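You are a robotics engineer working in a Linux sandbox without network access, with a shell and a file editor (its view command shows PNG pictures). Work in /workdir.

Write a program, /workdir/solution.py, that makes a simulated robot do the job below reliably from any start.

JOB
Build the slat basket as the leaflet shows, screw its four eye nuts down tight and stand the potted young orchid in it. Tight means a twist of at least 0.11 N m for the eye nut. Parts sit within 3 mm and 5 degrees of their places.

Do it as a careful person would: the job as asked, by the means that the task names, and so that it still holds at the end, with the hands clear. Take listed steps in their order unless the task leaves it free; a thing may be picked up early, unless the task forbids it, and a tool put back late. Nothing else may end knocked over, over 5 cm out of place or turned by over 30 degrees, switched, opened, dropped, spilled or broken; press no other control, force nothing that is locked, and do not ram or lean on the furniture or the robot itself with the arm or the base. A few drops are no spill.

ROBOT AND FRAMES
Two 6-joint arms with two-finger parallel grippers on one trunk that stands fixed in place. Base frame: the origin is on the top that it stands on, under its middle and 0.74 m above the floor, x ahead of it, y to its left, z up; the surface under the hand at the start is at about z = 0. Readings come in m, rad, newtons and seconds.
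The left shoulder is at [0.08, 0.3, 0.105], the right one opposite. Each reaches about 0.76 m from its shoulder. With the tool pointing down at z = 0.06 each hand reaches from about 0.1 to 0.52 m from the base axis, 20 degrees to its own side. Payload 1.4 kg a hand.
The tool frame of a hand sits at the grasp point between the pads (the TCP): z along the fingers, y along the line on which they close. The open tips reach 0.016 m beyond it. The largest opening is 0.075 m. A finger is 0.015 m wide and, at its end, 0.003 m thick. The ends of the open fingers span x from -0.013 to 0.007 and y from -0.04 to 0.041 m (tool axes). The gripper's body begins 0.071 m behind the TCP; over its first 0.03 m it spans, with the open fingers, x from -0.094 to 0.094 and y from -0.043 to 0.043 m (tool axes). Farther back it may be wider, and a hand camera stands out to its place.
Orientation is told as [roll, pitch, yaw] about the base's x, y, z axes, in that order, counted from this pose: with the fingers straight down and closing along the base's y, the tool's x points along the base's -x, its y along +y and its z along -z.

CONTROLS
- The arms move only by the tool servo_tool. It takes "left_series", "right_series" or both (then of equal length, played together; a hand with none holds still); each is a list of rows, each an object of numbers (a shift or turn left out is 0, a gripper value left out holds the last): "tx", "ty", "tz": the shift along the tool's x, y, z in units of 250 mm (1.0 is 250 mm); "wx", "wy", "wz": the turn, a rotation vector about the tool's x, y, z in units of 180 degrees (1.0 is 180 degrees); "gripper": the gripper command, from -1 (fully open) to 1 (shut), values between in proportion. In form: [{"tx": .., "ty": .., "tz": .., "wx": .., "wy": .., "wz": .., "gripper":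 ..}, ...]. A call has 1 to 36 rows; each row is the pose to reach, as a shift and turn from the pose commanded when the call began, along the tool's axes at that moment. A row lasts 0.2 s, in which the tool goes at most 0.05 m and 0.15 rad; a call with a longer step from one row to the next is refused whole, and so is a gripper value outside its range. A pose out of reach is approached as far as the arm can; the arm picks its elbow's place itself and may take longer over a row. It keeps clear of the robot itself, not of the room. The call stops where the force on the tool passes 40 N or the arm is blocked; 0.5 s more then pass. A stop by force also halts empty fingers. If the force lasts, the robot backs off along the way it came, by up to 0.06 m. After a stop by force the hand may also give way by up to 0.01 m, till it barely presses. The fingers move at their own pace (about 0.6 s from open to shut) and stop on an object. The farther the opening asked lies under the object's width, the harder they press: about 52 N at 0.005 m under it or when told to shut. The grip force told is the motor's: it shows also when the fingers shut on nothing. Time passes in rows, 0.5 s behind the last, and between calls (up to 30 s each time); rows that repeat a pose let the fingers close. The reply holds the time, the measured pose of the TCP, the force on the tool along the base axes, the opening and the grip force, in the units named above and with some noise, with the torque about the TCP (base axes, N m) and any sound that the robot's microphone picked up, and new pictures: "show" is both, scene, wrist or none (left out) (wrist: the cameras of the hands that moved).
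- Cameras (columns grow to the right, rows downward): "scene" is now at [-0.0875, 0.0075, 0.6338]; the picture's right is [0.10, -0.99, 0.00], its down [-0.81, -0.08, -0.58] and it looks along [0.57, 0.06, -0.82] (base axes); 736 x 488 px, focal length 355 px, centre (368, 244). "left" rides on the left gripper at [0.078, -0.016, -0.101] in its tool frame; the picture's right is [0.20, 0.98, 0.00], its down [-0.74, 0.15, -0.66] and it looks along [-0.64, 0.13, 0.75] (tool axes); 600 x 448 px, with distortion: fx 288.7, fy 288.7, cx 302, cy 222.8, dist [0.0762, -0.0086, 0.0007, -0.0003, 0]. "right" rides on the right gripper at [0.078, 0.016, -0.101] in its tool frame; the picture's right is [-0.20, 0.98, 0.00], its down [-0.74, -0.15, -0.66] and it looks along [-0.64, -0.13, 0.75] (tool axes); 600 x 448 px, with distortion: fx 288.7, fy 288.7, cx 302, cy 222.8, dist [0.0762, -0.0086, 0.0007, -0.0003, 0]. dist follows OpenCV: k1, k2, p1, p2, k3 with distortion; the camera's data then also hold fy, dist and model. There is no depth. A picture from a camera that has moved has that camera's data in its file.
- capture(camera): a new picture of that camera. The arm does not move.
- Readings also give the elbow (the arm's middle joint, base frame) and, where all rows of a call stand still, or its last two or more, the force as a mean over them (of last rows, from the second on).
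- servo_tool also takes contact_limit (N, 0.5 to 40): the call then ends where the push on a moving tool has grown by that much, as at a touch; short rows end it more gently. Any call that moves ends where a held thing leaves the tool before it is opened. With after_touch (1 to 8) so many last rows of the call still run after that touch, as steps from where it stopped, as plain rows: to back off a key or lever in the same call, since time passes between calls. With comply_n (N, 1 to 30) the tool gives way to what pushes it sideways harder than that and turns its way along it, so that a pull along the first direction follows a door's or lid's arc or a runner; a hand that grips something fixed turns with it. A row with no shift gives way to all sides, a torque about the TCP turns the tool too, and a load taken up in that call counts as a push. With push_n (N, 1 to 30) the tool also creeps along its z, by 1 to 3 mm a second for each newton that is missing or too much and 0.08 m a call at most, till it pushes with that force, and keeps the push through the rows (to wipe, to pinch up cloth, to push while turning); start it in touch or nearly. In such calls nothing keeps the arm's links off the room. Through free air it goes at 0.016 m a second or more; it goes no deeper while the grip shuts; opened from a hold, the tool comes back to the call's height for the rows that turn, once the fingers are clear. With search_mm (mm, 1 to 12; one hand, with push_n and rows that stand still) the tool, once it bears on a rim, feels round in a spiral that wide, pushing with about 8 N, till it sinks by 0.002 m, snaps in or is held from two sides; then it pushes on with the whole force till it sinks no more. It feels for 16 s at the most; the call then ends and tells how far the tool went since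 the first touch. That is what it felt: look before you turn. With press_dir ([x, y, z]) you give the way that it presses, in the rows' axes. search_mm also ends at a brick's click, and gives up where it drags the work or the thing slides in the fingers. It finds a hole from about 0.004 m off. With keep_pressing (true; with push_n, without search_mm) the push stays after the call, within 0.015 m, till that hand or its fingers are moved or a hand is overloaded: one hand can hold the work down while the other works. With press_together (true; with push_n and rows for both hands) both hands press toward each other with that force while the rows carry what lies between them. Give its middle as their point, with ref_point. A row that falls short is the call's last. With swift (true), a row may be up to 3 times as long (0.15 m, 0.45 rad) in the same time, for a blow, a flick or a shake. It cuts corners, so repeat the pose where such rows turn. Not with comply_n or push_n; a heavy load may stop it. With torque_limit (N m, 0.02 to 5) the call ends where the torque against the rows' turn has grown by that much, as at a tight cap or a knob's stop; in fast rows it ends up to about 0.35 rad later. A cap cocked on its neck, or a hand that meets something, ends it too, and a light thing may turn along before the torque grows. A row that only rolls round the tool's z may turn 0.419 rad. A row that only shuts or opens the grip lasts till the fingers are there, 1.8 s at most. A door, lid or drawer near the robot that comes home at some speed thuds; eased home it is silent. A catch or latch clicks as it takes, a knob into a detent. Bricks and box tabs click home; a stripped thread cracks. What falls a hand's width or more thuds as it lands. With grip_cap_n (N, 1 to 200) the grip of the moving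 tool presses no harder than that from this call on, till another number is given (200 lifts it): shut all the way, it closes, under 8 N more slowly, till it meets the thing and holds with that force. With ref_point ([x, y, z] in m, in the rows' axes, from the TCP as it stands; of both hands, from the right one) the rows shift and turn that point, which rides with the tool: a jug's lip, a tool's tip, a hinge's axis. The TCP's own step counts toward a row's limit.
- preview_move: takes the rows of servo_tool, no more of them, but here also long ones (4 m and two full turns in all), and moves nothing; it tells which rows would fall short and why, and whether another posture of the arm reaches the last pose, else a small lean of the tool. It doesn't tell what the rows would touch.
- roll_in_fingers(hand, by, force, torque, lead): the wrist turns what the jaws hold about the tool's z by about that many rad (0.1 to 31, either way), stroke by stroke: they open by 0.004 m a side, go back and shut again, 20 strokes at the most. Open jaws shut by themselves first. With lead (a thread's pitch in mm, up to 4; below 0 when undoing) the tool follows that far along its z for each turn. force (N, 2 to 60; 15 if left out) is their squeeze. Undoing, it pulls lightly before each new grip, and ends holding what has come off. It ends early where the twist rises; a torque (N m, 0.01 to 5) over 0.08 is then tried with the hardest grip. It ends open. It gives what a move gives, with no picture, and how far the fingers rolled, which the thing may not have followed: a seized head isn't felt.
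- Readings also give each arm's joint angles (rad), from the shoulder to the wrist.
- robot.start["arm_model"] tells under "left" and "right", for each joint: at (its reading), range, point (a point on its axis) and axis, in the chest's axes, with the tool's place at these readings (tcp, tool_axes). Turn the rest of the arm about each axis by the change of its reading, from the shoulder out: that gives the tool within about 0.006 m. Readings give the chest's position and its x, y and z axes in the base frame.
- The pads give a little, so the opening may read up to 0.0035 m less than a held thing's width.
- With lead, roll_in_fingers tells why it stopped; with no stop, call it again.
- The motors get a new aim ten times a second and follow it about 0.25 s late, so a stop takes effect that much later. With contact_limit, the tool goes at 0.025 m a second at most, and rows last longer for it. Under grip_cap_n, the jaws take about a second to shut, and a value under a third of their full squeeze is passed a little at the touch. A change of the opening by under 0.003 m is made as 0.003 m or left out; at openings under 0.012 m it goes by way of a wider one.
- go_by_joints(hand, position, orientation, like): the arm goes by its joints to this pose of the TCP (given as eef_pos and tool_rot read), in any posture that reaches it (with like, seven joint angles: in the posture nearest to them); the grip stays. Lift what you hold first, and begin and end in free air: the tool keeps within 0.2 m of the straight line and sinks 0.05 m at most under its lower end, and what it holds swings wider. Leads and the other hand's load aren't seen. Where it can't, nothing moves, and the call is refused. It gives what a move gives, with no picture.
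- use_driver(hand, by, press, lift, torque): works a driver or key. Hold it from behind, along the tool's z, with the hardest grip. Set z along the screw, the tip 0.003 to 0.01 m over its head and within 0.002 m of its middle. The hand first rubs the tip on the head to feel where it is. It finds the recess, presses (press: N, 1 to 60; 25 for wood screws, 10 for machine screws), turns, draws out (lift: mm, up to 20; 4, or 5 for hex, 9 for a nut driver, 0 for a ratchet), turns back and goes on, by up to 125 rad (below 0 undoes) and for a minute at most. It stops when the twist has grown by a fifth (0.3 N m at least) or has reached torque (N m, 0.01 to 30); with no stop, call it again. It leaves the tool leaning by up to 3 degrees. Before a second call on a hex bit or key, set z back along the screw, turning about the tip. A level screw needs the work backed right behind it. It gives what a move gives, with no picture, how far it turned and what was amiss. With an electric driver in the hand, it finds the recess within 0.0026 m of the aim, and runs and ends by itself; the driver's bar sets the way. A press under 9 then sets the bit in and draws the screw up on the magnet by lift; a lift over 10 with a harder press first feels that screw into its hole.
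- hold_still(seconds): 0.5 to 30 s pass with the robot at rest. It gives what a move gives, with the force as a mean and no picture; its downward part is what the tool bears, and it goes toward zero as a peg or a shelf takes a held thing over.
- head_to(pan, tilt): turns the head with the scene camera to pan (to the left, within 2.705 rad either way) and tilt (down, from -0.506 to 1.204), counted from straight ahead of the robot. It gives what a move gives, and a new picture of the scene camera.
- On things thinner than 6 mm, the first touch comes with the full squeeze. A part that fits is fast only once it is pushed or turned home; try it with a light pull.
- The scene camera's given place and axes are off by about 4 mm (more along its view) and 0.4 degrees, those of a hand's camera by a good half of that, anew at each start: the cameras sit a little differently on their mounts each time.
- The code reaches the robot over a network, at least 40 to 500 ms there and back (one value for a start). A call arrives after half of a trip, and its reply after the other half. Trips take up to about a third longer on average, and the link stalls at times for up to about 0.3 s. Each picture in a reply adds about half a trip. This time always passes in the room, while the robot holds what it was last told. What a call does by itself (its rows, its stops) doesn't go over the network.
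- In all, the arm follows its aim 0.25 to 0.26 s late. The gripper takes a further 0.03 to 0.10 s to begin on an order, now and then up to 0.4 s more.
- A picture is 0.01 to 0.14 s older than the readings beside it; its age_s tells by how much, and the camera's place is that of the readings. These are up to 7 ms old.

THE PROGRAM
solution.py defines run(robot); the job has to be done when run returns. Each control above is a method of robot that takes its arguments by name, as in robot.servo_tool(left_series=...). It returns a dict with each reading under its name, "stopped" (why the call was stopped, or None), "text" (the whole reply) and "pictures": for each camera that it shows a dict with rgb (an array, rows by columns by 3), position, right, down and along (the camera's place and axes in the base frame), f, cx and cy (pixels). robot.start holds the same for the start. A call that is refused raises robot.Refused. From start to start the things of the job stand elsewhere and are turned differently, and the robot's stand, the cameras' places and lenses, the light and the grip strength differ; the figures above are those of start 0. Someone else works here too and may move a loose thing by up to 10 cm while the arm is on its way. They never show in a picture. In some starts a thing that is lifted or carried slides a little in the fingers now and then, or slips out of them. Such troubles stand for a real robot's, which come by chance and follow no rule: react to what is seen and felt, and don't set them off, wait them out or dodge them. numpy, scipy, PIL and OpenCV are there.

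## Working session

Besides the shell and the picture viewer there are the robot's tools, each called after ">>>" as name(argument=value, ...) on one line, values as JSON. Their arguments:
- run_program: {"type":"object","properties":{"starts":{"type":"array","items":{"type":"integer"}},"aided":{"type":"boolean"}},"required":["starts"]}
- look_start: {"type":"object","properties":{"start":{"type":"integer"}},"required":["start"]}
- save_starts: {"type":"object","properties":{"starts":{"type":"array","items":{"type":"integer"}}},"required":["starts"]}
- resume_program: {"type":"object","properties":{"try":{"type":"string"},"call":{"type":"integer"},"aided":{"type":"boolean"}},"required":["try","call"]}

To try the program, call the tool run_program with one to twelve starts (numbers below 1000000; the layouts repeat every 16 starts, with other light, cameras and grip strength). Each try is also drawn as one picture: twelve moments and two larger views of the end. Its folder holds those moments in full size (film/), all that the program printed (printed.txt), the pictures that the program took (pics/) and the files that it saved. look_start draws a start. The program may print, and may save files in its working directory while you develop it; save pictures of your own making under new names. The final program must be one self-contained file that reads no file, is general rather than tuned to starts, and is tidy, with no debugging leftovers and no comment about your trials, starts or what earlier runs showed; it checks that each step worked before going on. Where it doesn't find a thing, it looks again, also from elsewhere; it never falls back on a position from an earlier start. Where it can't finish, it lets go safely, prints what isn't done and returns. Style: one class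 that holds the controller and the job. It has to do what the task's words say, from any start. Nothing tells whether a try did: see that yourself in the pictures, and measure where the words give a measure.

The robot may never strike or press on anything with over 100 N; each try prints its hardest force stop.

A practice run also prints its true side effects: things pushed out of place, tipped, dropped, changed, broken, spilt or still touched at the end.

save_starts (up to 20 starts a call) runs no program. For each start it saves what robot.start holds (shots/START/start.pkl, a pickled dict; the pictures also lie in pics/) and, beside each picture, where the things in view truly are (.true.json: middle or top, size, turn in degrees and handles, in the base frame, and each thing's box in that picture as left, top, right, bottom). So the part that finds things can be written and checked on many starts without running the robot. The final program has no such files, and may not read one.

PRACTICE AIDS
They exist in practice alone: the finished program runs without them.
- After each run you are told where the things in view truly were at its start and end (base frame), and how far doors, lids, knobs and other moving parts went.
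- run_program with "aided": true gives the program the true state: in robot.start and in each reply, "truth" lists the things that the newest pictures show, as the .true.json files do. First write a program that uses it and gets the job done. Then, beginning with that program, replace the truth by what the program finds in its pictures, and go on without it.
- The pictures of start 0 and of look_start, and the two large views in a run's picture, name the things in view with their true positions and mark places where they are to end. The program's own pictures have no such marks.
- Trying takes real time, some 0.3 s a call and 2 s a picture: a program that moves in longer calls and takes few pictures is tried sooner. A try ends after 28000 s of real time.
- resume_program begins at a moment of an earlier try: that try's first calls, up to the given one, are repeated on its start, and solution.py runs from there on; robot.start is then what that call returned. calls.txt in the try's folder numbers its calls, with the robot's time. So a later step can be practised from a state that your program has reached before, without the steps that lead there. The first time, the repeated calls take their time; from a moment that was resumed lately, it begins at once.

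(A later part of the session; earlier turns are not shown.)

```bash
cd /workdir; cat src/m_arm.py
```

```text
class BasketBuilder:
    """Controls both arms and does the job."""

    def __init__(self, robot):
        self.robot = robot
        self.reply = robot.start
        self.arms = {hand: arm_geometry(robot.start, hand) for hand in HANDS}
        for hand, arm in self.arms.items():
            arm.shift, arm.errors, arm.doubt = np.zeros(3), np.zeros(len(ERROR_SIZES)), np.diag(ERROR_SIZES ** 2)
            arm.aim = self.read_pose(hand)
            arm.mount = inv(arm.aim) @ picture_pose(robot.start['pictures'][hand])
            arm.sightings, arm.stands, arm.shunned, arm.calibrated = [], [], [], False
            arm.load, arm.parked, arm.rests = None, False, 1
        self.basket = SimpleNamespace(form=FLOOR, shape=FLOOR.shape, pose=None, seats=[], nuts=[], loose=False)
        self.parts, self.dismissed, self.unused, self.idle = [], [], dict(COUNTS), 0
        self.fixtures, self.chosen_site, self.sited = np.zeros(GRID.shape[:2], np.float32), None, False

    @property
    def site(self):
        """Where the basket is built."""
        return self.basket.pose if self.sited else self.chosen_site

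    # ------------------------------------------------------------ readings and calibration

    def call(self, control, **arguments):
        self.reply = {**self.reply, 'pictures': {}, **getattr(self.robot, control)(**arguments)}
        return self.reply

    def read_pose(self, hand):
        rotation = Rotation.from_euler('xyz', self.reply[hand + '_tool_rot']).as_matrix() @ DOWN
        return frame(rotation, self.reply[hand + '_eef_pos'] + self.arms[hand].shift)

    def angles(self, hand):
        arm = self.arms[hand]
        return true_angles(arm, inverse(arm, self.read_pose(hand))[0], arm.errors)

    def tool(self, hand):
        """Where the tool is, as far as the calibration tells."""
        return forward(self.arms[hand], self.angles(hand))[0]

    def opening(self, hand):
        return self.reply[hand + '_grip_width']

    def motor_angles(self, hand, angles):
        """What the motors have to read for the joints to be at these angles."""
        arm = self.arms[hand]
        read = np.array(angles, float)
        for _ in range(3):
            read = read + angles - true_angles(arm, read, arm.errors)
        return read

    def look(self, hand):
        """The hand camera's view, from the last reply if that holds one."""
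        if hand not in self.reply.get('pictures', {}):
            self.call('capture', camera=hand)
        arm, picture = self.arms[hand], self.reply['pictures'][hand]
        read = inverse(arm, frame(EYE, arm.shift) @ picture_pose(picture) @ inv(arm.mount))[0]
        view = make_view(picture, camera_pose(arm, read, arm.errors))
        view.hand, view.read = hand, read
        view.tool = forward(arm, true_angles(arm, read, arm.errors))[0]
        for side in (-1, 1):
            finger = (FINGER + [0, self.opening(hand) / 2 + 0.001, 0]) * [1, side, 1]
            cover(view, place(view.tool, finger), 3)
        cover(view, place(view.tool, RAIL), 5)
        return view

    def seen_doubt(self, view, pose, doubt):
        """Covariance of where a thing of known pose appears, owing to the arm's play and to this
        doubt about its errors."""
        arm = self.arms[view.hand]
        relative = inv(view.pose) @ pose
        slopes = np.array([offset(pose, camera_pose(arm, view.read, arm.errors + 1e-4 * one) @ relative)
                           for one in np.eye(len(ERROR_SIZES))]).T / 1e-4
        play = slopes[:, :6] * PLAY
        return slopes @ doubt @ slopes.T + play @ play.T + spread(0.001, 0.001, 0.0002, 0.0002)

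    def learn_errors(self, view, fit):
        """Take in a sighting of the basket; solve anew for the arm's errors and for where the basket
        stood in each round of sightings."""
        arm, count = self.arms[view.hand], len(ERROR_SIZES)
        noise = self.seen_doubt(view, fit.pose, 0 * arm.doubt) + inv(fit.information + inv(spread(0.1, 0.1, 0.1, 0.1)))
        arm.sightings.append((view.read, inv(view.pose) @ fit.pose, np.linalg.cholesky(inv(noise)).T, len(arm.stands) - 1))
        read, seen, weight, which = (np.array(column) for column in zip(*arm.sightings))
        guesses = np.r_[0 * ERROR_SIZES, np.ravel(arm.stands)]
        sizes = np.r_[ERROR_SIZES, [0.008, 0.008, 0.02] * len(arm.stands)]

        def misfit(scaled):
            values = guesses + sizes * scaled
            poses = camera_pose(arm, read, values[:count]) @ seen
            due = values[count:].reshape(-1, 3)[which]
            steps = np.c_[rotvec(poses[:, :3, :3] @ about(2, -due[:, 2])), poses[:, :3, 3] - due * [1, 1, 0]]
            steps = np.einsum('nij,nj->ni', weight, steps)
            return np.r_[(steps / (1 + (steps ** 2).sum(1, keepdims=True) / 30) ** 0.25).ravel(), scaled]

        result = least_squares(misfit, np.r_[arm.errors / ERROR_SIZES, np.zeros(len(sizes) - count)], max_nfev=25)
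        values = guesses + sizes * result.x
        arm.errors, arm.limits = values[:count], arm.ranges + values[:6, None]
        arm.doubt = (inv(result.jac.T @ result.jac) * np.outer(sizes, sizes))[:count, :count]
        self.basket.pose = flat(*values[-3:])

    # ------------------------------------------------------------ moving

    def servo(self, hand, poses, opening=None, after=0, look=False, free=False, **options):
        """Play these poses (as the motors read them), one a row, and change the opening after so many.
        In free air the place where the tool comes to rest tells its aim. True if nothing stopped it."""
        arm = self.arms[hand]
        for begin in range(0, len(poses), 36):
            part, rows = poses[begin:begin + 36], []
            for number, step in enumerate(inv(arm.aim) @ np.array(part), begin):
                values = np.r_[step[:3, 3] / 0.25, rotvec(step[:3, :3]) / np.pi].round(7)
                rows.append(dict(zip(('tx', 'ty', 'tz', 'wx', 'wy', 'wz'), values.tolist())))
                if opening is not None and number >= after:
                    rows[-1]['gripper'] = float(np.clip(1 - 2 * opening / WIDEST, -1, 1))
            show = 'wrist' if look and begin + 36 >= len(poses) else 'none'
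            reply = self.call('servo_tool', **{hand + '_series': rows}, show=show, **options)
            if reply['stopped'] or 'out of reach' in reply['text']:
                arm.aim, arm.rests = self.read_pose(hand), 0
                return False
            arm.aim = part[-1]
        if free:
            arm.rests += 1
            arm.aim = nudge(arm.aim, offset(arm.aim, self.read_pose(hand)) / min(arm.rests, 12))
        return True

    def set_opening(self, hand, opening, **options):
        self.servo(hand, [self.arms[hand].aim] * 3, opening, **options)

    def rows_along(self, hand, angles, pace, start):
        """Rows from a pose (as read) through these joint angles, spaced by the pace (1 is the fastest)."""
        arm = self.arms[hand]
        read = np.vstack([inverse(arm, start)[0], self.motor_angles(hand, angles)])
        fine = np.vstack([np.linspace(a, b, 20, endpoint=False) for a, b in zip(read, read[1:])] + [read[-1:]])
        poses = forward(arm, fine)[0]
        turns = norm(rotvec(poses[1:, :3, :3] @ np.swapaxes(poses[:-1, :3, :3], 1, 2)), axis=1)
        effort = np.maximum(norm(np.diff(poses[:, :3, 3], axis=0), axis=1) / 0.045, turns / 0.135)
        effort = np.r_[0, np.cumsum(effort / np.repeat(np.broadcast_to(pace, len(angles)), 20) + 1e-9)]
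        marks = np.linspace(0, effort[-1], int(effort[-1]) + 2)[1:]
        return list(forward(arm, np.array([np.interp(marks, effort, joint) for joint in fine.T]).T)[0])

    def line(self, hand, goal):
        """Joint angles along the straight way to a pose."""
        start = self.tool(hand)
        step = offset(start, goal)
        count = 1 + int(max(norm(step[:3]) / 0.1, norm(step[3:]) / 0.01))
        angles, margins = inverse(self.arms[hand], nudge(start, np.arange(1, count + 1)[:, None] / count * step))
        if margins.min() < -0.03:
            raise Setback('a pose is out of reach')
        return angles

    def move(self, hand, goal, pace=0.4, **options):
        """Go straight to a pose in free air and come to rest there."""
        rows = self.rows_along(hand, self.line(hand, goal), pace, self.arms[hand].aim)
        self.arrive(hand, rows + rows[-1:], **options)

    def arrive(self, hand, rows, **options):
        arrived = self.servo(hand, rows, free=True, **options)
        self.check_load(hand)
        if not arrived:
            self.arms[hand].shunned.append(rows[-1])
            raise Setback('the arm was stopped on its way')

    def glide(self, hand, goal, pace, **options):
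        """Go straight to a pose, keeping the tool's present lag behind its aim. True if nothing stopped it."""
        start = self.read_pose(hand)
        lag = offset(start, self.arms[hand].aim)
        rows = self.rows_along(hand, self.line(hand, goal), pace, start)
        return self.servo(hand, [nudge(row, lag) for row in rows], **options)

    def settle(self, hand, goal, within, tries):
        """Take out what is left of the way to a pose."""
        for _ in range(tries):
            miss = offset(self.tool(hand), goal)
            if norm(miss[3:5]) < within and abs(miss[5]) < 2 * within and norm(miss[:3]) < 0.01:
                return
            self.glide(hand, goal, 0.3)

    def lower(self, hand, goal, beyond, pace, limit, **options):
        """Go down to a pose and a little beyond it, till something is touched. How far above the pose that is."""
        gap = np.inf
        for _ in range(4):
            untouched = self.glide(hand, raised(goal, -beyond), pace, contact_limit=limit, **options)
            before, gap = gap, self.tool(hand)[2, 3] - goal[2, 3]
            if untouched or gap < 0.0015 or before - gap < 0.001:
                break
        return gap

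    def press(self, hand, goal):
        """Go down to a pose, or bear lightly on what is met before it, and take a picture."""
        gap = self.lower(hand, goal, 0, 0.07, 5)
        self.servo(hand, [raised(self.arms[hand].aim, -0.0016 * (gap > 0.002))], look=True)

    def check_load(self, hand):
        load = self.arms[hand].load
        if load and not -0.004 < self.opening(hand) - load.form.width < 0.004:
            self.arms[hand].load = None
            raise Setback(f'the {load.form.kind} is not in the fingers')
```

```bash
cd /workdir; cat src/n_world.py src/o_plan.py
```

```text
    # ------------------------------------------------------------ finding things

    def things(self, but=None):
        """The basket and the loose parts, as far as they stand on the table."""
        loads = [but, *(arm.load for arm in self.arms.values())]
        return [thing for thing in (self.basket, *self.parts)
                if thing.pose is not None and all(thing is not load for load in loads)]

    def forget(self, thing):
        self.parts = [part for part in self.parts if part is not thing]

    def dismiss(self, thing):
        """Forget a part, and be less ready to see one like it in that place."""
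        self.forget(thing)
        self.dismissed.append(thing)

    def leniency(self):
        """By how much a merit may fall short, now that the job has not got on for some steps."""
        return 0.04 * min(self.idle, 6)

    def missing(self, kind):
        return max(self.unused[kind] - sum(part.form.kind == kind for part in self.parts), 0)

    def hide_robot(self, view):
        """Mark what the head's column and the arms hide from a camera."""
        if not view.hand:
            cover(view, np.vstack([end + 0.04 * BALL for end in np.array([(0, 0, 0), (-0.1, 0, 0.35)])]), 2)
        for hand, arm in self.arms.items():
            if hand != view.hand:
                tool, joints = forward(arm, self.angles(hand))
                cover(view, np.vstack([arm.base + z * UP + 0.048 * BALL for z in (0, 0.095)]), 2)
            if not view.hand:
                for ends in zip(joints, joints[1:]):
                    cover(view, np.vstack([end + 0.045 * BALL for end in ends]), 2)
                cover(view, place(tool, np.vstack([PALM, FINGER_EDGES])), 2)

    def within_reach(self):
        nearest = np.min([norm(GRID - arm.base, axis=2) for arm in self.arms.values()], axis=0)
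        return (nearest < 0.68) & (GRID[..., 0] > -0.1)

    def find_basket(self, view):
        """Find the basket in this view, first at its last known place, and tell whether it is there."""
        basket = self.basket

        def guesses():
            if basket.pose is not None:
                yield [basket.pose]
            level = FLOOR_TOP + LAYER * len(basket.seats) / 4
            for foot in sightings(view, FLOOR.patch, ANY, level, self.within_reach(), 5):
                yield [foot @ flat(0, 0, quarter * np.pi / 2) for quarter in range(4 if basket.seats else 2)]

        def worth(fit):
            return merit(fit) - (0.04 * norm(offset(basket.pose, fit.pose)[:3]) if basket.seats else 0)

        for poses in guesses():
            fits = [locate(view, basket.shape, pose, spread(0.01, 0.08, 0.008, 0.001)) for pose in poses]
            best = max(filter(None, fits), key=worth, default=None)
            if best and merit(best) > LIKELY - self.leniency():
                basket.pose = grounded(best.pose)
                return True
        return False

    def find_parts(self, view):
        """Add the loose parts that this view shows to those already known."""
        def worth(part):
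            doubts = sum(other.form.kind == part.form.kind and apart(other.pose, part.pose) < 0.04 for other in self.dismissed)
            return part.merit - 0.2 * min(doubts, 2)

        hide(view, self.things())
        for kind, forms in FORMS.items():
            if self.missing(kind):
                form = forms[0]
                feet = sightings(view, form.patch, form.colour, form.level, self.within_reach(), self.missing(kind) + 4)
                for part in sorted(filter(None, (identify(view, forms, foot) for foot in feet)), key=worth, reverse=True):
                    points = place(part.pose, np.vstack(part.shape.pieces))
                    shown = in_sight(view, 0.7 * points + 0.3 * points.mean(0)).mean() > 0.4
                    alone = all(apart(part.pose, thing.pose) > 0.015 for thing in self.things())
                    if shown and alone and self.missing(kind) and worth(part) > SURE - self.leniency():
                        self.parts.append(part)
                        hide(view, [part])

    def scene_view(self, pan, tilt):
        picture = self.call('head_to', pan=pan, tilt=tilt)['pictures']['scene']
        view = make_view(picture, picture_pose(picture))
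        self.hide_robot(view)
        return view

    def may_be_there(self, view, part):
        """Whether a known part is hidden from this view, or seen in its place."""
        others = [(other.shape, other.pose) for other in self.things(but=part)]
        if in_sight(view, place(part.pose, np.vstack(part.shape.pieces)), others).mean() < 0.7:
            return True
        found = identify(view, [part.form], grounded(part.pose @ inv(part.form.rest)))
        return bool(found) and found.merit > LIKELY and apart(found.pose, part.pose) < 0.02

    def survey(self):
        """Find the basket, the loose parts and whatever else stands on the table."""
        for hand in HANDS:
            self.park(hand)
        view = self.scene_view(0.0, 1.0)
        if not (self.find_basket(view) or any(self.find_basket(self.scene_view(*head)) for head in ((0.3, 0.85), (-0.3, 1.15)))):
            raise Setback('the basket is not to be seen')
        self.parts = [part for part in self.parts if self.may_be_there(view, part)]
        self.find_parts(view)
        self.fixtures = fixtures(view)
        for hand in HANDS:
            if any(self.missing(kind) for kind in COUNTS):
                self.search(hand)
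                hide(view, self.parts)
                self.fixtures = fixtures(view)

    def search(self, hand):
        """Look for the parts that are still missing with a hand's camera, all round its arm."""
        arm = self.arms[hand]
        self.calibrate(hand)
        for swing in np.sign(arm.base[1]) * np.array([-0.5, 0.3, 1.1, -1.2]):
            reach, lean = np.meshgrid([0.16, 0.22, 0.28], [0, 0.3, -0.3])
            poses = flat(*arm.base[:2], swing) @ frame(about(1, -lean.ravel()) @ DOWN, np.outer(reach, EYE[0]) + 0.16 * UP)
            costs = self.rate(hand, poses, WIDEST, self.field())
            if costs.min() < 4 and any(self.missing(kind) for kind in COUNTS):
                self.travel(hand, poses[costs.argmin()], WIDEST, look=True)
                view = self.look(hand)
                self.hide_robot(view)
                self.find_parts(view)

    def beside(self, pose, but):
        """Shapes and poses of the tall things near a pose."""
        return [(thing.shape, thing.pose) for thing in self.things(but)
                if thing.form.kind in ('floor', 'orchid') and apart(thing.pose, pose) < 0.2]

    def sight(self, view, thing, side, yaw, turns=(0,)):
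        """The fit of a thing in a hand's view, within these errors of its known pose (or of that pose
        turned by one of these angles); or None."""
        arm, others = self.arms[view.hand], self.beside(thing.pose, thing)
        if arm.load:
            others.append((arm.load.shape, view.tool @ arm.load.held))
        doubt = self.seen_doubt(view, thing.pose, arm.doubt) + spread(0.003, yaw, side, 0.001)
        fits = [locate(view, thing.shape, thing.pose @ flat(0, 0, angle), doubt, others) for angle in turns]
        return max((fit for fit in fits if fit and merit(fit) > LIKELY), key=merit, default=None)

    def sight_load(self, view):
        """Find out how the load sits in the fingers."""
        self.check_load(view.hand)
        load = self.arms[view.hand].load
        axes = np.kron(np.eye(2), view.tool[:3, :3])
        doubt = axes @ np.diag(np.square(load.form.play)) @ axes.T
        for start, widen in ((load.taken, 1), (load.held, 1 if load.form.kind == 'nut' else 16)):
            fit = locate(view, load.shape, view.tool @ start, widen * doubt, self.beside(view.tool, load))
            if fit:
                load.held = inv(view.tool) @ fit.pose
                return True
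        return False

    def calibrate(self, hand):
        """Learn an arm's errors by looking at the basket from postures as unlike as can be. The arm's
        foot is then taken to stand so that it sees the basket where the other cameras do."""
        arm, basket = self.arms[hand], self.basket
        if arm.calibrated:
            return
        bearing = np.arctan2(*(basket.pose[:2, 3] - arm.base[:2])[::-1])
        yaw, tilt, lean, back, height = np.array(list(itertools.product(
            bearing + np.arange(-3, 4) * 0.45, (0, 0.3, 0.6), (-0.35, 0, 0.35), (-0.02, 0.06, 0.14, 0.22), (0.145, 0.18)))).T
        poses = flat(*basket.pose[:2, 3], yaw) @ frame(about(1, -tilt) @ about(0, lean) @ DOWN, np.c_[-back, 0 * back, height])
        middles = place(inv(poses @ arm.mount), basket.pose[None, :3, 3] + FLOOR_TOP * UP)[:, 0]
        costs = self.rate(hand, poses, WIDEST, self.field()) + 8 * norm(middles, axis=1)
        costs[(abs(middles[:, :2]) > middles[:, 2:] * [0.5, 0.45]).any(1)] = np.inf
        angles, unlike = inverse(arm, poses)[0], np.full(len(poses), 1.5)
        first, wanted, seen = basket.pose, 3 if len(arm.sightings) > 3 else 5, 0
        for _ in range(wanted + 2):
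            best = (costs - 2 * unlike).argmin()
            if seen == wanted or costs[best] > 12:
                break
            unlike, costs[best] = np.minimum(unlike, norm((angles - angles[best]) * [2, 2, 2, 2, 2, 1], axis=1)), np.inf
            self.travel(hand, poses[best], WIDEST, look=True)
            view = self.look(hand)
            turns = (0,) if seen or basket.seats else (0, np.pi / 2)  # from afar, the way its boards run hardly shows
            fit = self.sight(view, basket, 0.003 if seen else 0.008, 0.02, turns)
            if fit and not seen:
                arm.stands.append([*first[:2, 3], yaw_of(fit.pose) + wrap(yaw_of(first) - yaw_of(fit.pose), np.pi / 2)])
            if fit:
                self.learn_errors(view, fit)
                seen += 1
        if seen < 3:
            raise Setback('the basket is not where it was seen')
        shift = first[:3, 3] - basket.pose[:3, 3]
        arm.base, arm.shift, arm.calibrated = arm.base + shift, arm.shift + shift, True
        arm.aim, basket.pose = frame(EYE, shift) @ arm.aim, frame(EYE, shift) @ basket.pose
    # ------------------------------------------------------------ finding room

    def field(self, things=None, table=0.0, extra=()):
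        """Height maps of the fixtures, the robot's feet and these things, grown by each of the margins."""
        heights = np.maximum(self.fixtures, np.float32(table))
        for x, top in ((0, 0.12), (-0.03, 0.22), (-0.06, 0.6)):  # the head's column leans back
            stamp(heights, 0.055 * BALL + (x, 0, top))
        for arm in self.arms.values():
            stamp(heights, arm.base + 0.055 * BALL + 0.1 * UP)
            stamp(heights, arm.base + np.sign(BALL) * [0.035, 0.1, 0.003])
        things = self.things() if things is None else things
        for shape, pose in [*((thing.shape, thing.pose) for thing in things), *extra]:
            for piece in shape.pieces:
                stamp(heights, place(pose, piece))
        return [cv2.dilate(heights + np.float32(margin) * (heights > 0), disc(margin)) for margin in MARGINS]

    def crowding(self, hand, angles, opening, field, load=None):
        """The cost of how near hand, arm and load come to other things in these postures."""
        tool, joints = forward(self.arms[hand], angles)
        carried = [PALM] + [(FINGER_EDGES + [0, opening / 2, 0]) * [1, side, 1] for side in (-1, 1)]
        if load:
            carried.append(place(load.held, np.vstack(load.shape.pieces)))
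        links = (joints[:, 1:, None] + 0.045 * BALL[8:]).reshape(len(angles), 18, 3)
        return closeness(np.concatenate([place(tool, np.vstack(carried)), links], axis=1), field)

    def rate(self, hand, poses, opening=0.0, field=None):
        """The cost of tool poses: for being near the arm's limits or near a pose that has failed, for
        folding the arm tightly or swinging it backward, and for being crowded. It is infinite out of reach."""
        arm = self.arms[hand]
        angles, margins = inverse(arm, poses)
        reached = margins > 0.05
        strain = 15 * np.maximum(angles[..., 2] - 2.35, 0) + 5 * np.maximum(abs(angles[..., 0]) - 1.6, 0)
        costs = np.where(reached, 0.08 / np.maximum(margins, 0.05) + strain, np.inf)
        for failed in arm.shunned:
            costs += 4 * (norm((poses - failed) * [1, 1, 1, 6], axis=(-2, -1)) < 0.45)
        if field is not None:
            costs[reached] += self.crowding(hand, angles[reached], opening, field)
        return costs

    def ladder(self, hand, pose):
        """Heights and joint angles of steps up from a pose, with the tool leaned outward and drawn in or
        out no more than its reach demands."""
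        arm = self.arms[hand]
        outward = unit((pose[:3, 3] - arm.base) * [1, 1, 0])
        lean, draw = (values.ravel() for values in np.meshgrid(np.arange(0, 1, 0.04), np.arange(-0.15, 0.3, 0.01)))
        heights, rungs = [pose[2, 3]], [inverse(arm, pose)[0]]
        for lift in np.arange(0.02, 0.3 - pose[2, 3], 0.02):
            steps = np.c_[np.outer(lean, np.cross(outward, UP)), lift * UP - np.outer(draw, outward)]
            angles, margins = inverse(arm, nudge(pose, steps))
            costs = np.where(margins > 0.03, lean + 6 * abs(draw), np.inf)
            if np.isfinite(costs.min()):
                heights.append(pose[2, 3] + lift)
                rungs.append(angles[costs.argmin()])
        return np.array(heights), np.array(rungs)

    def travel(self, hand, goal, opening=None, look=False):
        """Go to a pose, or with None to the parking posture, as low as whatever stands in between allows."""
        arm, field, ways = self.arms[hand], self.field(table=0.001), []

        def crowding(angles):
            return self.crowding(hand, angles, max(self.opening(hand), opening or 0), field, arm.load)

        if goal is not None:
            self.park(HANDS[hand == HANDS[0]])
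        ladders = self.ladder(hand, self.tool(hand)), (np.ones(1), PARKED[None]) if goal is None else self.ladder(hand, goal)
        for height in np.arange(0.04, 0.32, 0.02):
            up, down = (rungs[:np.searchsorted(heights, height) + 1] for heights, rungs in ladders)
            across = crowding(np.linspace(up[-1], down[-1], 40))
            climbs = sum((costs - np.minimum.accumulate(costs)).max() for costs in map(crowding, (up, down)))
            ways.append((across.max() + 4 * across.mean() + climbs + 2 * height, up[1:], down[::-1]))
        cost, up, down = min(ways, key=lambda way: way[0])
        if goal is not None and cost > BLOCKED and self.idle < PATIENCE / 2:
            arm.shunned.append(goal)
            raise Setback('there is no free way to a pose')
        rows = self.rows_along(hand, np.vstack([up, down]), np.r_[[0.7] * len(up), 1, [0.7] * (len(down) - 1)], arm.aim)
        arm.parked = False
        self.arrive(hand, rows + rows[-1:] * look, opening=opening, after=len(rows) // 2, look=look)
        arm.parked = goal is None

    def park(self, hand):
        if not self.arms[hand].parked:
            self.travel(hand, None)

    # ------------------------------------------------------------ choosing

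    def ways(self, kind):
        """The places that a thing of this kind can take next, and for each the poses that it has to pass."""
        if kind == 'floor':
            return [None, None], np.array([self.site @ flat(0, 0, flip, [0, 0.03]) for flip in (0, np.pi)])
        places, poses = zip(*ways_in(kind, self.basket.seats, self.basket.nuts))
        return places, self.site @ np.array(poses)

    def way_costs(self, hand, holds, poses, opening, field):
        """The cost of each way for each hold."""
        return self.rate(hand, poses @ inv(holds)[:, None, None], opening, field).mean(2)

    def grip_costs(self, form, poses, field):
        """By hand, pose and grip: the cost of picking a thing up there, and of getting it to its place from that hold."""
        costs, beside = [], self.field([part for part in self.parts if part.form is not form])
        for hand in HANDS:
            after = np.where(form.fit, 0.0, DETOUR)
            if form.becomes:
                after += DETOUR
            else:
                way = self.way_costs(hand, form.holds[form.fit], self.ways(form.kind)[1], form.width + 0.012, beside)
                after[form.fit] = np.minimum(way.min(1), DETOUR)
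            tools = poses[:, None] @ form.grips
            costs.append(after + form.costs + 0.3 * self.arms[hand].parked + self.rate(hand, tools, form.opening, field)
                         + self.rate(hand, raised(tools, form.hovers[0])) / 2)
        return np.array(costs)

    def choose_grip(self, things):
        """The hand, thing and grip that cost least. If all are hemmed in, a neighbour of theirs is chosen."""
        neighbours = [part for part in self.parts if 0 < min(apart(part.pose, thing.pose) for thing in things) < 0.16]
        for group in (things, neighbours):
            costs = np.array([self.best_grip(thing) for thing in group]).reshape(-1, 3)
            if costs[:, 0].min(initial=np.inf) < BLOCKED:
                best = costs[:, 0].argmin()
                return HANDS[int(costs[best, 1])], group[best], int(costs[best, 2])
        for thing in things:
            self.dismiss(thing)
        raise Setback(f'there is no way to grip the {things[0].form.kind}')

    def best_grip(self, thing):
        costs = self.grip_costs(thing.form, thing.pose[None], self.field(self.things(but=thing)))[:, 0]
        return costs.min(), *np.unravel_index(costs.argmin(), costs.shape)

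    def choose_way(self, hand, kind):
        """The place that the load is to take and its pose there (in the site's frame); None if it
        isn't of this kind, or if the hand can't get it there from this hold."""
        load = self.arms[hand].load
        if load.form.kind != kind or load.form.becomes or not load.form.fit[load.grip]:
            return None
        places, poses = self.ways(load.form.kind)
        costs = self.way_costs(hand, load.held[None], poses, load.form.width + 0.012, self.field(self.parts))[0]
        return (places[costs.argmin()], inv(self.site) @ poses[costs.argmin(), 0]) if costs.min() < 2 * DETOUR else None

    def choose_spot(self, hand):
        """A clear spot for the load from which it is easy to go on: the form it will rest in, its
        foot, and its pose as it is let go."""
        load, rng = self.arms[hand].load, np.random.default_rng(0)
        tipped = load.form.becomes and load.form.fit[load.grip]
        form, releases = (load.form.becomes, load.form.release) if tipped else (load.form, load.form.rest[None])
        field = self.field(extra=[(BUILT, self.site)])
        feet = flat(*rng.uniform((0.05, -0.55, 0), (0.55, 0.55, 2 * np.pi), (4000, 3)).T)
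        costs = 2 * closeness(place(feet @ form.rest, np.vstack(form.shape.pieces)), field)
        costs += np.where(apart(feet, load.pose) < 0.12, 3, apart(feet, self.tool(hand)))
        costs += 12 * (apart(feet, self.site) < 1.1 * form.berth)
        feet, costs = feet[costs < 12], costs[costs < 12]
        tools = raised(feet[:, None] @ releases @ inv(load.held), 0.003)
        putting = self.rate(hand, tools, load.form.opening, field) + self.rate(hand, raised(tools, 0.03)) / 2
        costs += putting.min(1)
        few = np.argsort(costs + rng.uniform(0, 3, len(costs)))[:200]
        costs = costs[few] + self.grip_costs(form, feet[few] @ form.rest, field).min((0, 2))
        if not costs.min(initial=np.inf) < BLOCKED + DETOUR:
            raise Setback(f'there is no room for the {form.kind}')
        best = few[costs.argmin()]
        return form, feet[best], feet[best] @ releases[putting[best].argmin()]

    def in_the_way(self, site):
        """The parts that lie where the basket would stand, or where the hands need room, or that its walls
        would make hard to grip."""
        fields = self.field([], extra=[(BUILT, site)]), self.field([])

        def hindrance(part):
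            form, points = part.form, place(inv(site) @ part.pose, np.vstack(part.shape.pieces))
            walled, free = (min((self.rate(hand, part.pose @ form.grips, form.opening, field) + form.costs + DETOUR * ~form.fit).min()
                                for hand in HANDS) for field in fields)
            under = (abs(points[:, :2]).max(1) < LENGTH / 2 + 0.022).any()
            return under or apart(part.pose, site) < form.berth or walled > free + DETOUR + 1

        return [part for part in self.parts if apart(part.pose, site) < 0.22 and hindrance(part)]

    def choose_site(self):
        """Where to build: there the arms reach all seats and rods well, and little has to be moved."""
        x, y, yaw = (values.ravel() for values in np.meshgrid(
            np.arange(0.2, 0.29, 0.015), np.arange(-0.12, 0.13, 0.03), np.arange(0, np.pi, np.pi / 12)))
        sites, field = np.concatenate([self.basket.pose[None], flat(x, y, yaw)]), self.field([])
        costs = np.r_[0, np.full(len(x), 3.0)] + closeness(place(sites, np.vstack(FLOOR.shape.pieces)), field)
        costs += sum(3 * (apart(sites, part.pose) < part.form.berth) + 1.5 * (apart(sites, part.pose) < 0.11) for part in self.parts)
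        for kind, (form, *_) in reversed(FORMS.items()):
            ways, holds = ways_in(kind, [], []), form.holds[form.fit & (form.costs < 0.2)]
            holds = holds[np.unique(holds[:, :3, 2].round(2), axis=0, return_index=True)[1]]
            for spot in {spot for spot, _ in ways}:
                poses = np.array([poses for where, poses in ways if where == spot][::1 + (len(ways) > 20)])
                tools = sites[:, None, None, None] @ (poses @ inv(holds)[:, None, None])
                each = np.array([self.rate(hand, tools, form.width, field).mean(3).min((1, 2)) for hand in HANDS])
                costs += np.minimum(each.min(0), 20) + 0.25 * np.minimum(each.max(0), 3)
                sites, costs = sites[costs < costs.min() + 10], costs[costs < costs.min() + 10]
        return sites[min(np.argsort(costs)[:20], key=lambda best: costs[best] + len(self.in_the_way(sites[best])))]
```

```bash
cd /workdir; cat src/p_job.py
```

```text
    # ------------------------------------------------------------ picking up and putting down

    def take(self, hand, thing, grip):
        """Grip a thing and lift it a little. False if it doesn't lie as it was thought to."""
        form = thing.form
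        hold, side, yaw = form.grips[grip], 0.009, 0.1
        self.travel(hand, raised(thing.pose @ hold, form.hovers[0]), form.opening, look=True)
        for hover in form.hovers[1:] + form.hovers[-1:] * 3:
            view, expected = self.look(hand), thing.pose
            fit = self.sight(view, thing, side, yaw)
            if not fit:
                self.arms[hand].shunned.append(thing.pose @ hold)
                self.find_again(view, thing)
                return False
            thing.pose, side, yaw = fit.pose, 0.002, 0.03
            if self.turned_over(view, thing) or apart(fit.pose, expected) > 0.03:
                return False
            miss = offset(self.tool(hand), raised(thing.pose @ hold, hover))
            if norm(miss[3:]) < 0.01 and norm(miss[:3]) < 0.15:
                break
            self.move(hand, raised(thing.pose @ hold, hover), look=True)
        self.grasp(hand, thing, grip)
        self.move(hand, raised(thing.pose @ hold, min(form.hovers[0], 0.035)), look=True)
        self.sight_load(self.look(hand))
        return True

    def grasp(self, hand, thing, grip):
        """From just above a thing, grip it."""
        arm, form = self.arms[hand], thing.form
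        goal = thing.pose @ form.grips[grip]
        self.move(hand, raised(goal, 0.013))
        self.settle(hand, raised(goal, 0.013), 0.0012, 2)
        gap = self.lower(hand, goal, 0.003, 0.05, 3) if form.touch else self.lower(hand, goal, 0, 0.12, 8)
        if gap > (0.006 if form.touch else 0.004):
            arm.shunned.append(goal)
            raise Setback(f'the fingers met something at the {form.kind}')
        self.set_opening(hand, 0, grip_cap_n=form.squeeze)
        self.forget(thing)
        arm.load, thing.grip = thing, grip
        thing.held = thing.taken = gripped(form, inv(self.tool(hand)) @ thing.pose)
        self.check_load(hand)

    def turned_over(self, view, thing):
        """Whether a slat's holes show that it lies on another face than was thought; it is then noted so."""
        darkness = holes_show(view, thing.pose) if 'slat' in thing.form.kind else None
        if darkness is None or (darkness < 0.35) == bool(thing.form.becomes):
            return False
        foot = grounded(thing.pose @ inv(thing.form.rest))
        thing.form = FORMS[thing.form.kind][int(darkness < 0.35)]
        thing.pose = foot @ thing.form.rest
        return True

    def find_again(self, view, thing):
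        """Look for a part, which isn't where it was expected, in the rest of the hand's view."""
        count = len(self.parts)
        self.dismiss(thing)
        if thing is not self.basket:
            self.hide_robot(view)
            self.find_parts(view)
        if thing is self.basket or len(self.parts) < count:
            raise Setback(f'the {thing.form.kind} is not where it was seen')

    def pick_up(self, choices):
        """Take up the easiest of the things that a function lists, and tell with which hand."""
        for _ in range(6):
            if not choices():
                raise Setback('a part is not to be found')
            hand, thing, grip = self.choose_grip(choices())
            if not self.arms[hand].calibrated:
                self.calibrate(hand)
            elif self.take(hand, thing, grip):
                return hand
        raise Setback('a part could not be picked up')

    def lay(self, hand, pose):
        """Set the load down on the table in this pose and let it go."""
        load = self.arms[hand].load
        self.travel(hand, raised(pose @ inv(load.held), 0.03), look=True)
        self.sight_load(self.look(hand))
        goal = pose @ inv(load.held)
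        self.move(hand, raised(goal, 0.01))
        if self.lower(hand, goal, 0.008, 0.05, 3) > 0.009:
            self.arms[hand].shunned.append(goal)
            raise Setback(f'something lies under the {load.form.kind}')
        self.let_go(hand, load.form.opening)

    def let_go(self, hand, opening):
        self.check_load(hand)
        self.set_opening(hand, opening)
        self.arms[hand].load = None

    def put_down(self, hand):
        """Put the load where it is out of the way and easy to go on with."""
        part = self.arms[hand].load
        form, foot, release = self.choose_spot(hand)
        self.lay(hand, release)
        part.form, part.pose = form, foot @ form.rest
        if part is not self.basket:
            self.parts.append(part)

    # ------------------------------------------------------------ the steps of the job

    def set_up_floor(self):
        """Clear a site that both arms reach and stand the basket's floor on it."""
        basket = self.basket
        if self.site is None:
            self.chosen_site = self.choose_site()
        turned = abs(wrap(yaw_of(self.site) - yaw_of(basket.pose), np.pi))
        if self.in_the_way(self.site):
            self.put_down(self.pick_up(lambda: self.in_the_way(self.site)))
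        elif apart(self.site, basket.pose) < 0.012 and turned < 0.15:
            self.sited = True
        else:
            hand = self.pick_up(lambda: [basket])
            way = self.choose_way(hand, 'floor')
            if not way:
                return self.put_down(hand)
            self.lay(hand, self.site @ way[1])
            basket.pose = self.site @ way[1]
            for arm in self.arms.values():
                arm.calibrated = False
            self.calibrate(hand)

    def add(self, kind):
        """Bring a part into the basket, or a step nearer to that."""
        def choices():
            hindrances = self.in_the_way(self.site) if 'slat' in kind and self.idle < PATIENCE / 3 else []
            return hindrances or [part for part in self.parts if part.form.kind == kind]

        hand = self.pick_up(choices)
        way = self.choose_way(hand, kind)
        if not way:
            return self.put_down(hand)
        {'nut': self.mount_nut, 'orchid': self.stand_orchid}.get(kind, self.thread_slat)(hand, *way)

    def note(self, kind, count=1):
        """Note that the basket has gained a part, or lost one."""
        self.unused[kind] -= count
        self.basket.shape = basket_shape(self.basket.seats, self.basket.nuts)

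    def sight_basket(self, view, doubt):
        """The basket's pose as a hand's view shows it, within this distance of its known one."""
        fit = self.sight(view, self.basket, doubt, 10 * doubt)
        if not fit:
            raise Setback('the basket is not where it was seen')
        self.basket.pose = grounded(fit.pose)
        return fit.pose

    def compare(self, hand, doubt=0.002):
        """Find the load and the basket in the hand's view. Tells the basket's pose as seen, and the load's in its frame."""
        view = self.look(hand)
        self.sight_load(view)
        basket = self.sight_basket(view, doubt)
        return basket, inv(basket) @ view.tool @ self.arms[hand].load.held

    def bring_over(self, hand, pose, within=0.002):
        """Carry the load to a pose in the basket's frame, and tell the basket's pose as seen from there."""
        load = self.arms[hand].load
        self.travel(hand, self.basket.pose @ raised(pose, 0.004) @ inv(load.held), look=True)
        for doubt in (0.006, 0.002, 0.002):
            basket, found = self.compare(hand, doubt)
            miss = offset(found, pose)
            if norm(miss[3:5]) < within and norm(miss[:3]) < 0.03:
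                break
            self.move(hand, basket @ pose @ inv(load.held), look=True)
        return basket

    def onto_rods(self, hand, pose, holes, entered, tries):
        """Lower the load, which has holes in its underside, onto the rods' tips until they have entered
        to under a height. Its pose (in the basket's frame) has these holes on the table. Each new try
        makes up for the misses so far and goes a little to another side. Tells the basket's pose, or
        None if they don't enter."""
        arm, bias = self.arms[hand], np.zeros(2)
        basket = self.bring_over(hand, raised(pose, ROD_TOP + 0.007))
        for attempt in range(tries):
            aside = bias + 0.0006 * np.sqrt(max(attempt - 1, 0)) * about(2, 2.4 * attempt)[:2, 0]
            goal = basket @ flat(*aside) @ pose @ inv(arm.load.held)
            self.settle(hand, raised(goal, ROD_TOP + 0.003), 0.0005, 3)
            self.press(hand, raised(goal, ROD_TOP - 0.009))
            basket, found = self.compare(hand)
            misses = place(found, holes) - place(pose, holes)
            if misses[:, 2].max() < entered and norm(misses[:, :2], axis=1).max() < 0.0025:
                return basket
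            bias = np.clip((bias + aside - misses[:, :2].mean(0)) / 2, -0.002, 0.002)
            self.glide(hand, raised(self.tool(hand), ROD_TOP + 0.005 - misses[:, 2].min()), 0.2)
        return None

    def thread_slat(self, hand, seat, pose):
        """Slide the held slat down two rods into its seat."""
        load, holes = self.arms[hand].load, np.array([(-SPAN, 0, -LAYER), (SPAN, 0, -LAYER)]) / 2
        basket = self.onto_rods(hand, raised(pose, LAYER / 2 - pose[2, 3]), holes, ROD_TOP - 0.004, 8)
        if basket is None:
            raise Setback('the slat does not go onto the rods')
        gap = self.lower(hand, basket @ pose @ inv(load.held), 0, 0.2, 10)
        if gap > 0.004:
            raise Setback('the slat sticks on the rods')
        self.let_go(hand, 0.03)
        self.basket.seats.append(seat)
        self.note(load.form.kind)

    def mount_nut(self, hand, rod, pose):
        """Set the held nut on a rod's tip and screw it down."""
        pose = grounded(pose)
        for _ in range(3):
            self.gauge(hand, flat(-0.018 * np.sign(pose[0, 3]), 0, 0, STACK_TOP) @ pose)
            if self.onto_rods(hand, pose, np.zeros((1, 3)), ROD_TOP - 0.001, 3) is not None:
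                self.basket.nuts.append(rod)
                self.note('nut')
                return self.screw(hand, 0.0)
        raise Setback('the nut does not go onto its rod')

    def gauge(self, hand, pose):
        """Stand the held nut on a top slat. A picture tells only on which ray it lies; its height there tells where."""
        arm, nut = self.arms[hand], self.arms[hand].load
        basket = self.bring_over(hand, raised(pose, 0.014), 0.004)
        self.press(hand, basket @ raised(pose, -0.008) @ inv(nut.held))
        basket, found = self.compare(hand)
        eye = place(found @ inv(nut.held), arm.mount[:3, 3])
        ray = found[:3, 3] - eye
        if abs(found[2, 3] - STACK_TOP) < 0.007:
            nut.held = nut.taken = nut.held @ inv(found) @ frame(found[:3, :3], eye + ray * (STACK_TOP - eye[2]) / ray[2])
        self.glide(hand, raised(self.tool(hand), 0.014), 0.2)

    def screw(self, hand, angle):
        """Turn the held nut, which is this far into a half turn, down until it is tight. While it turns
        the hand bears on it, slanting toward the basket's middle, or the basket would turn along."""
        arm, nut = self.arms[hand], self.arms[hand].load
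        axis = self.tool(hand) @ nut.held
        axis = flat(*axis[:2, 3], yaw_of(axis) + angle, axis[2, 3])
        wanted = PUSH * (UP - 0.15 * unit((self.basket.pose - axis)[:3, 3] * [1, 1, 0]))
        sinks = np.array([-0.005 * UP, 0 * UP])  # of the aim: a fixed part, and one that turns with the hand
        arm.load, self.basket.loose, stops = None, True, 0

        def sweep(end, step=1.0, sunk=False):
            angles = np.linspace(angle, end, 2 + int(abs(end - angle) / step))
            shifts = frame(EYE, sunk * (sinks[0] + about(2, -angles) @ sinks[1]))
            tools = shifts @ axis @ flat(0, 0, -angles) @ inv(nut.held)
            return list(forward(arm, self.motor_angles(hand, inverse(arm, tools)[0]))[0])

        def bear(end, step=1.0, **limit):
            """Turn on to an angle with the aim sunk, and learn from the force how to sink it. Tells the twist."""
            nonlocal angle
            rows = sweep(end, step, True)
            if self.servo(hand, [arm.aim] + rows + rows[-1:], 0, swift=True, **limit):
                angle, miss = end, np.clip((self.reply[hand + '_force'] - wanted) / STIFFNESS, -0.003, 0.003) / 2
                sinks[:] = np.clip(sinks + [miss, about(2, angle) @ miss], (-0.005, -0.005, -0.011), 0.005)
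            else:
                angle += wrap(yaw_of(axis) - yaw_of(self.tool(hand) @ nut.held) - angle)
                sinks[:] *= 1 if self.twisted() else 0.7
            if abs(self.opening(hand) - nut.form.width) > 0.002:
                raise Setback('the fingers missed the eye of the nut')
            return self.reply[hand + '_wrist_torque'][2]

        def lean():
            for _ in range(3):
                bear(angle)
                if norm(self.reply[hand + '_force'] - wanted) < 0.25 * PUSH:
                    return

        def wring():
            """Turn on in small steps. Tells the twist that is reached, as a mean of two readings."""
            lean()
            twists = [bear(angle + 0.11, 0.04)]
            while len(twists) < 2 or len(twists) < 4 and np.mean(twists[-2:]) < TIGHT:
                twists.append(bear(angle + 0.11, 0.04))
            return np.mean(sorted(twists)[-2:])

        for _ in range(24):
            lean()
            bear(np.pi, 0.25, torque_limit=SEATED)
            stops = stops + 1 if self.twisted() else 0
            tight = stops > 0 and wring() > SEATED / stops
            if tight or angle > np.pi - 0.3:
                self.servo(hand, sweep(angle) + ([] if tight else sweep(angle - np.pi, 0.42)), 0.038, after=1, swift=True)
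                angle -= np.pi
            if tight:
                self.basket.loose = False
                return
        raise Setback('the nut does not come tight')

    def twisted(self):
        """Whether the last move was ended by its limit on the torque."""
        return 'torque' in (self.reply['stopped'] or '')

    def resume_nut(self):
        """Grip the last nut, which was let go before it was tight, and go on screwing it down."""
        basket, form = self.basket, FORMS['nut'][0]
        ways = np.array([poses for _, poses in ways_in('nut', [], set(range(4)) - {basket.nuts[-1]})])
        costs = [self.way_costs(hand, form.holds[:1], basket.pose @ ways, 0.038, self.field(self.parts))[0] for hand in HANDS]
        side, way = np.unravel_index(np.argmin(costs), np.shape(costs))
        hand, start = HANDS[side], raised(ways[way, 1], -0.005)
        self.calibrate(hand)
        self.travel(hand, raised(basket.pose @ start @ form.grips[0], 0.03), 0.038, look=True)
        view = self.look(hand)
        start = self.sight_basket(view, 0.006) @ start
        fits = [locate(view, form.shape, start @ flat(0, 0, -angle), spread(0.02, 0.15, 0.001, 0.002))
                for angle in np.arange(12) * np.pi / 12]
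        fit = max(filter(None, fits), key=merit, default=None)
        if not fit or merit(fit) < (SURE + LIKELY) / 2:
            basket.nuts, basket.loose = basket.nuts[:-1], False
            self.note('nut', -1)
            raise Setback('the nut has come off its rod')
        angle = (yaw_of(start) - yaw_of(fit.pose)) % np.pi
        pose = flat(*fit.pose[:2, 3], yaw_of(start) - angle, fit.pose[2, 3])
        self.grasp(hand, SimpleNamespace(form=form, shape=form.shape, pose=pose), 0)
        self.screw(hand, angle)

    def stand_orchid(self, hand, _, pose):
        """Lower the held pot onto the middle of the basket's floor. It counts as a loose part until it is seen there."""
        pot = self.arms[hand].load
        basket = self.bring_over(hand, raised(pose, 0.1))
        self.move(hand, basket @ raised(pose, 0.012) @ inv(pot.held), look=True)
        basket, _ = self.compare(hand)
        goal = basket @ pose @ inv(pot.held)
        self.settle(hand, raised(goal, 0.005), 0.0006, 3)
        if self.lower(hand, goal, 0.005, 0.04, 3) > 0.005:
            raise Setback('something lies under the orchid')
        self.let_go(hand, 0.068)
        pot.pose = basket @ pose
        self.parts.append(pot)
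        self.move(hand, raised(goal, 0.03), look=True)
        view = self.look(hand)
        basket = self.sight_basket(view, 0.002)
        fit = locate(view, pot.shape, basket @ pose, spread(0.004, 0.001, 0.003, 0.0005), [(self.basket.shape, basket)])
        if fit and norm(place(inv(basket), fit.pose[:3, 3])[:2]) < 0.0018 + 0.0003 * self.idle:
            self.note('orchid')

    # ------------------------------------------------------------ the whole job

    def next_step(self):
        """What has to be done next, as a method with its arguments."""
        if not self.sited:
            return self.set_up_floor,
        if self.basket.loose:
            return self.resume_nut,
        if len(self.basket.seats) < 8:
            return self.add, layer_kind(len(self.basket.seats) // 2)
        return self.add, 'nut' if self.unused['nut'] else 'orchid'

    def empty_hands(self):
        for hand, arm in self.arms.items():
            if arm.load:
                self.put_down(hand)
            elif self.opening(hand) < FLOOR.opening:
                self.set_opening(hand, FLOOR.opening)

    def finish(self):
        """Let go of everything and take the arms out of the way."""
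        self.empty_hands()
        for hand in HANDS:
            self.park(hand)

    def attempt(self, action, *arguments):
        """Do something, and tell whether it went well."""
        try:
            action(*arguments)
        except (Setback, self.robot.Refused, ValueError, cv2.error) as trouble:
            print(f'Setback: {trouble}.')
            return False
        return True

    def undone(self):
        """What is left to do, in words."""
        return [f'{count} x {kind} to put in' for kind, count in self.unused.items() if count] + [
            'a nut to screw tight'] * self.basket.loose

    def build(self):
        """Take step after step, and look round anew after each setback."""
        well = False
        while self.undone() and self.idle < PATIENCE:
            before = self.sited, self.undone()
            well = (well or self.attempt(self.empty_hands) and self.attempt(self.survey)) and self.attempt(*self.next_step())
            self.idle = self.idle + 1 if before == (self.sited, self.undone()) else 0
        if not any(self.attempt(self.finish) for _ in range(3)):
            for hand in HANDS:
                self.attempt(self.set_opening, hand, WIDEST)
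        print(f"Not done: {', '.join(self.undone())}." if self.undone() else 'The basket is built and the orchid stands in it.')


def run(robot):
    BasketBuilder(robot).build()
```

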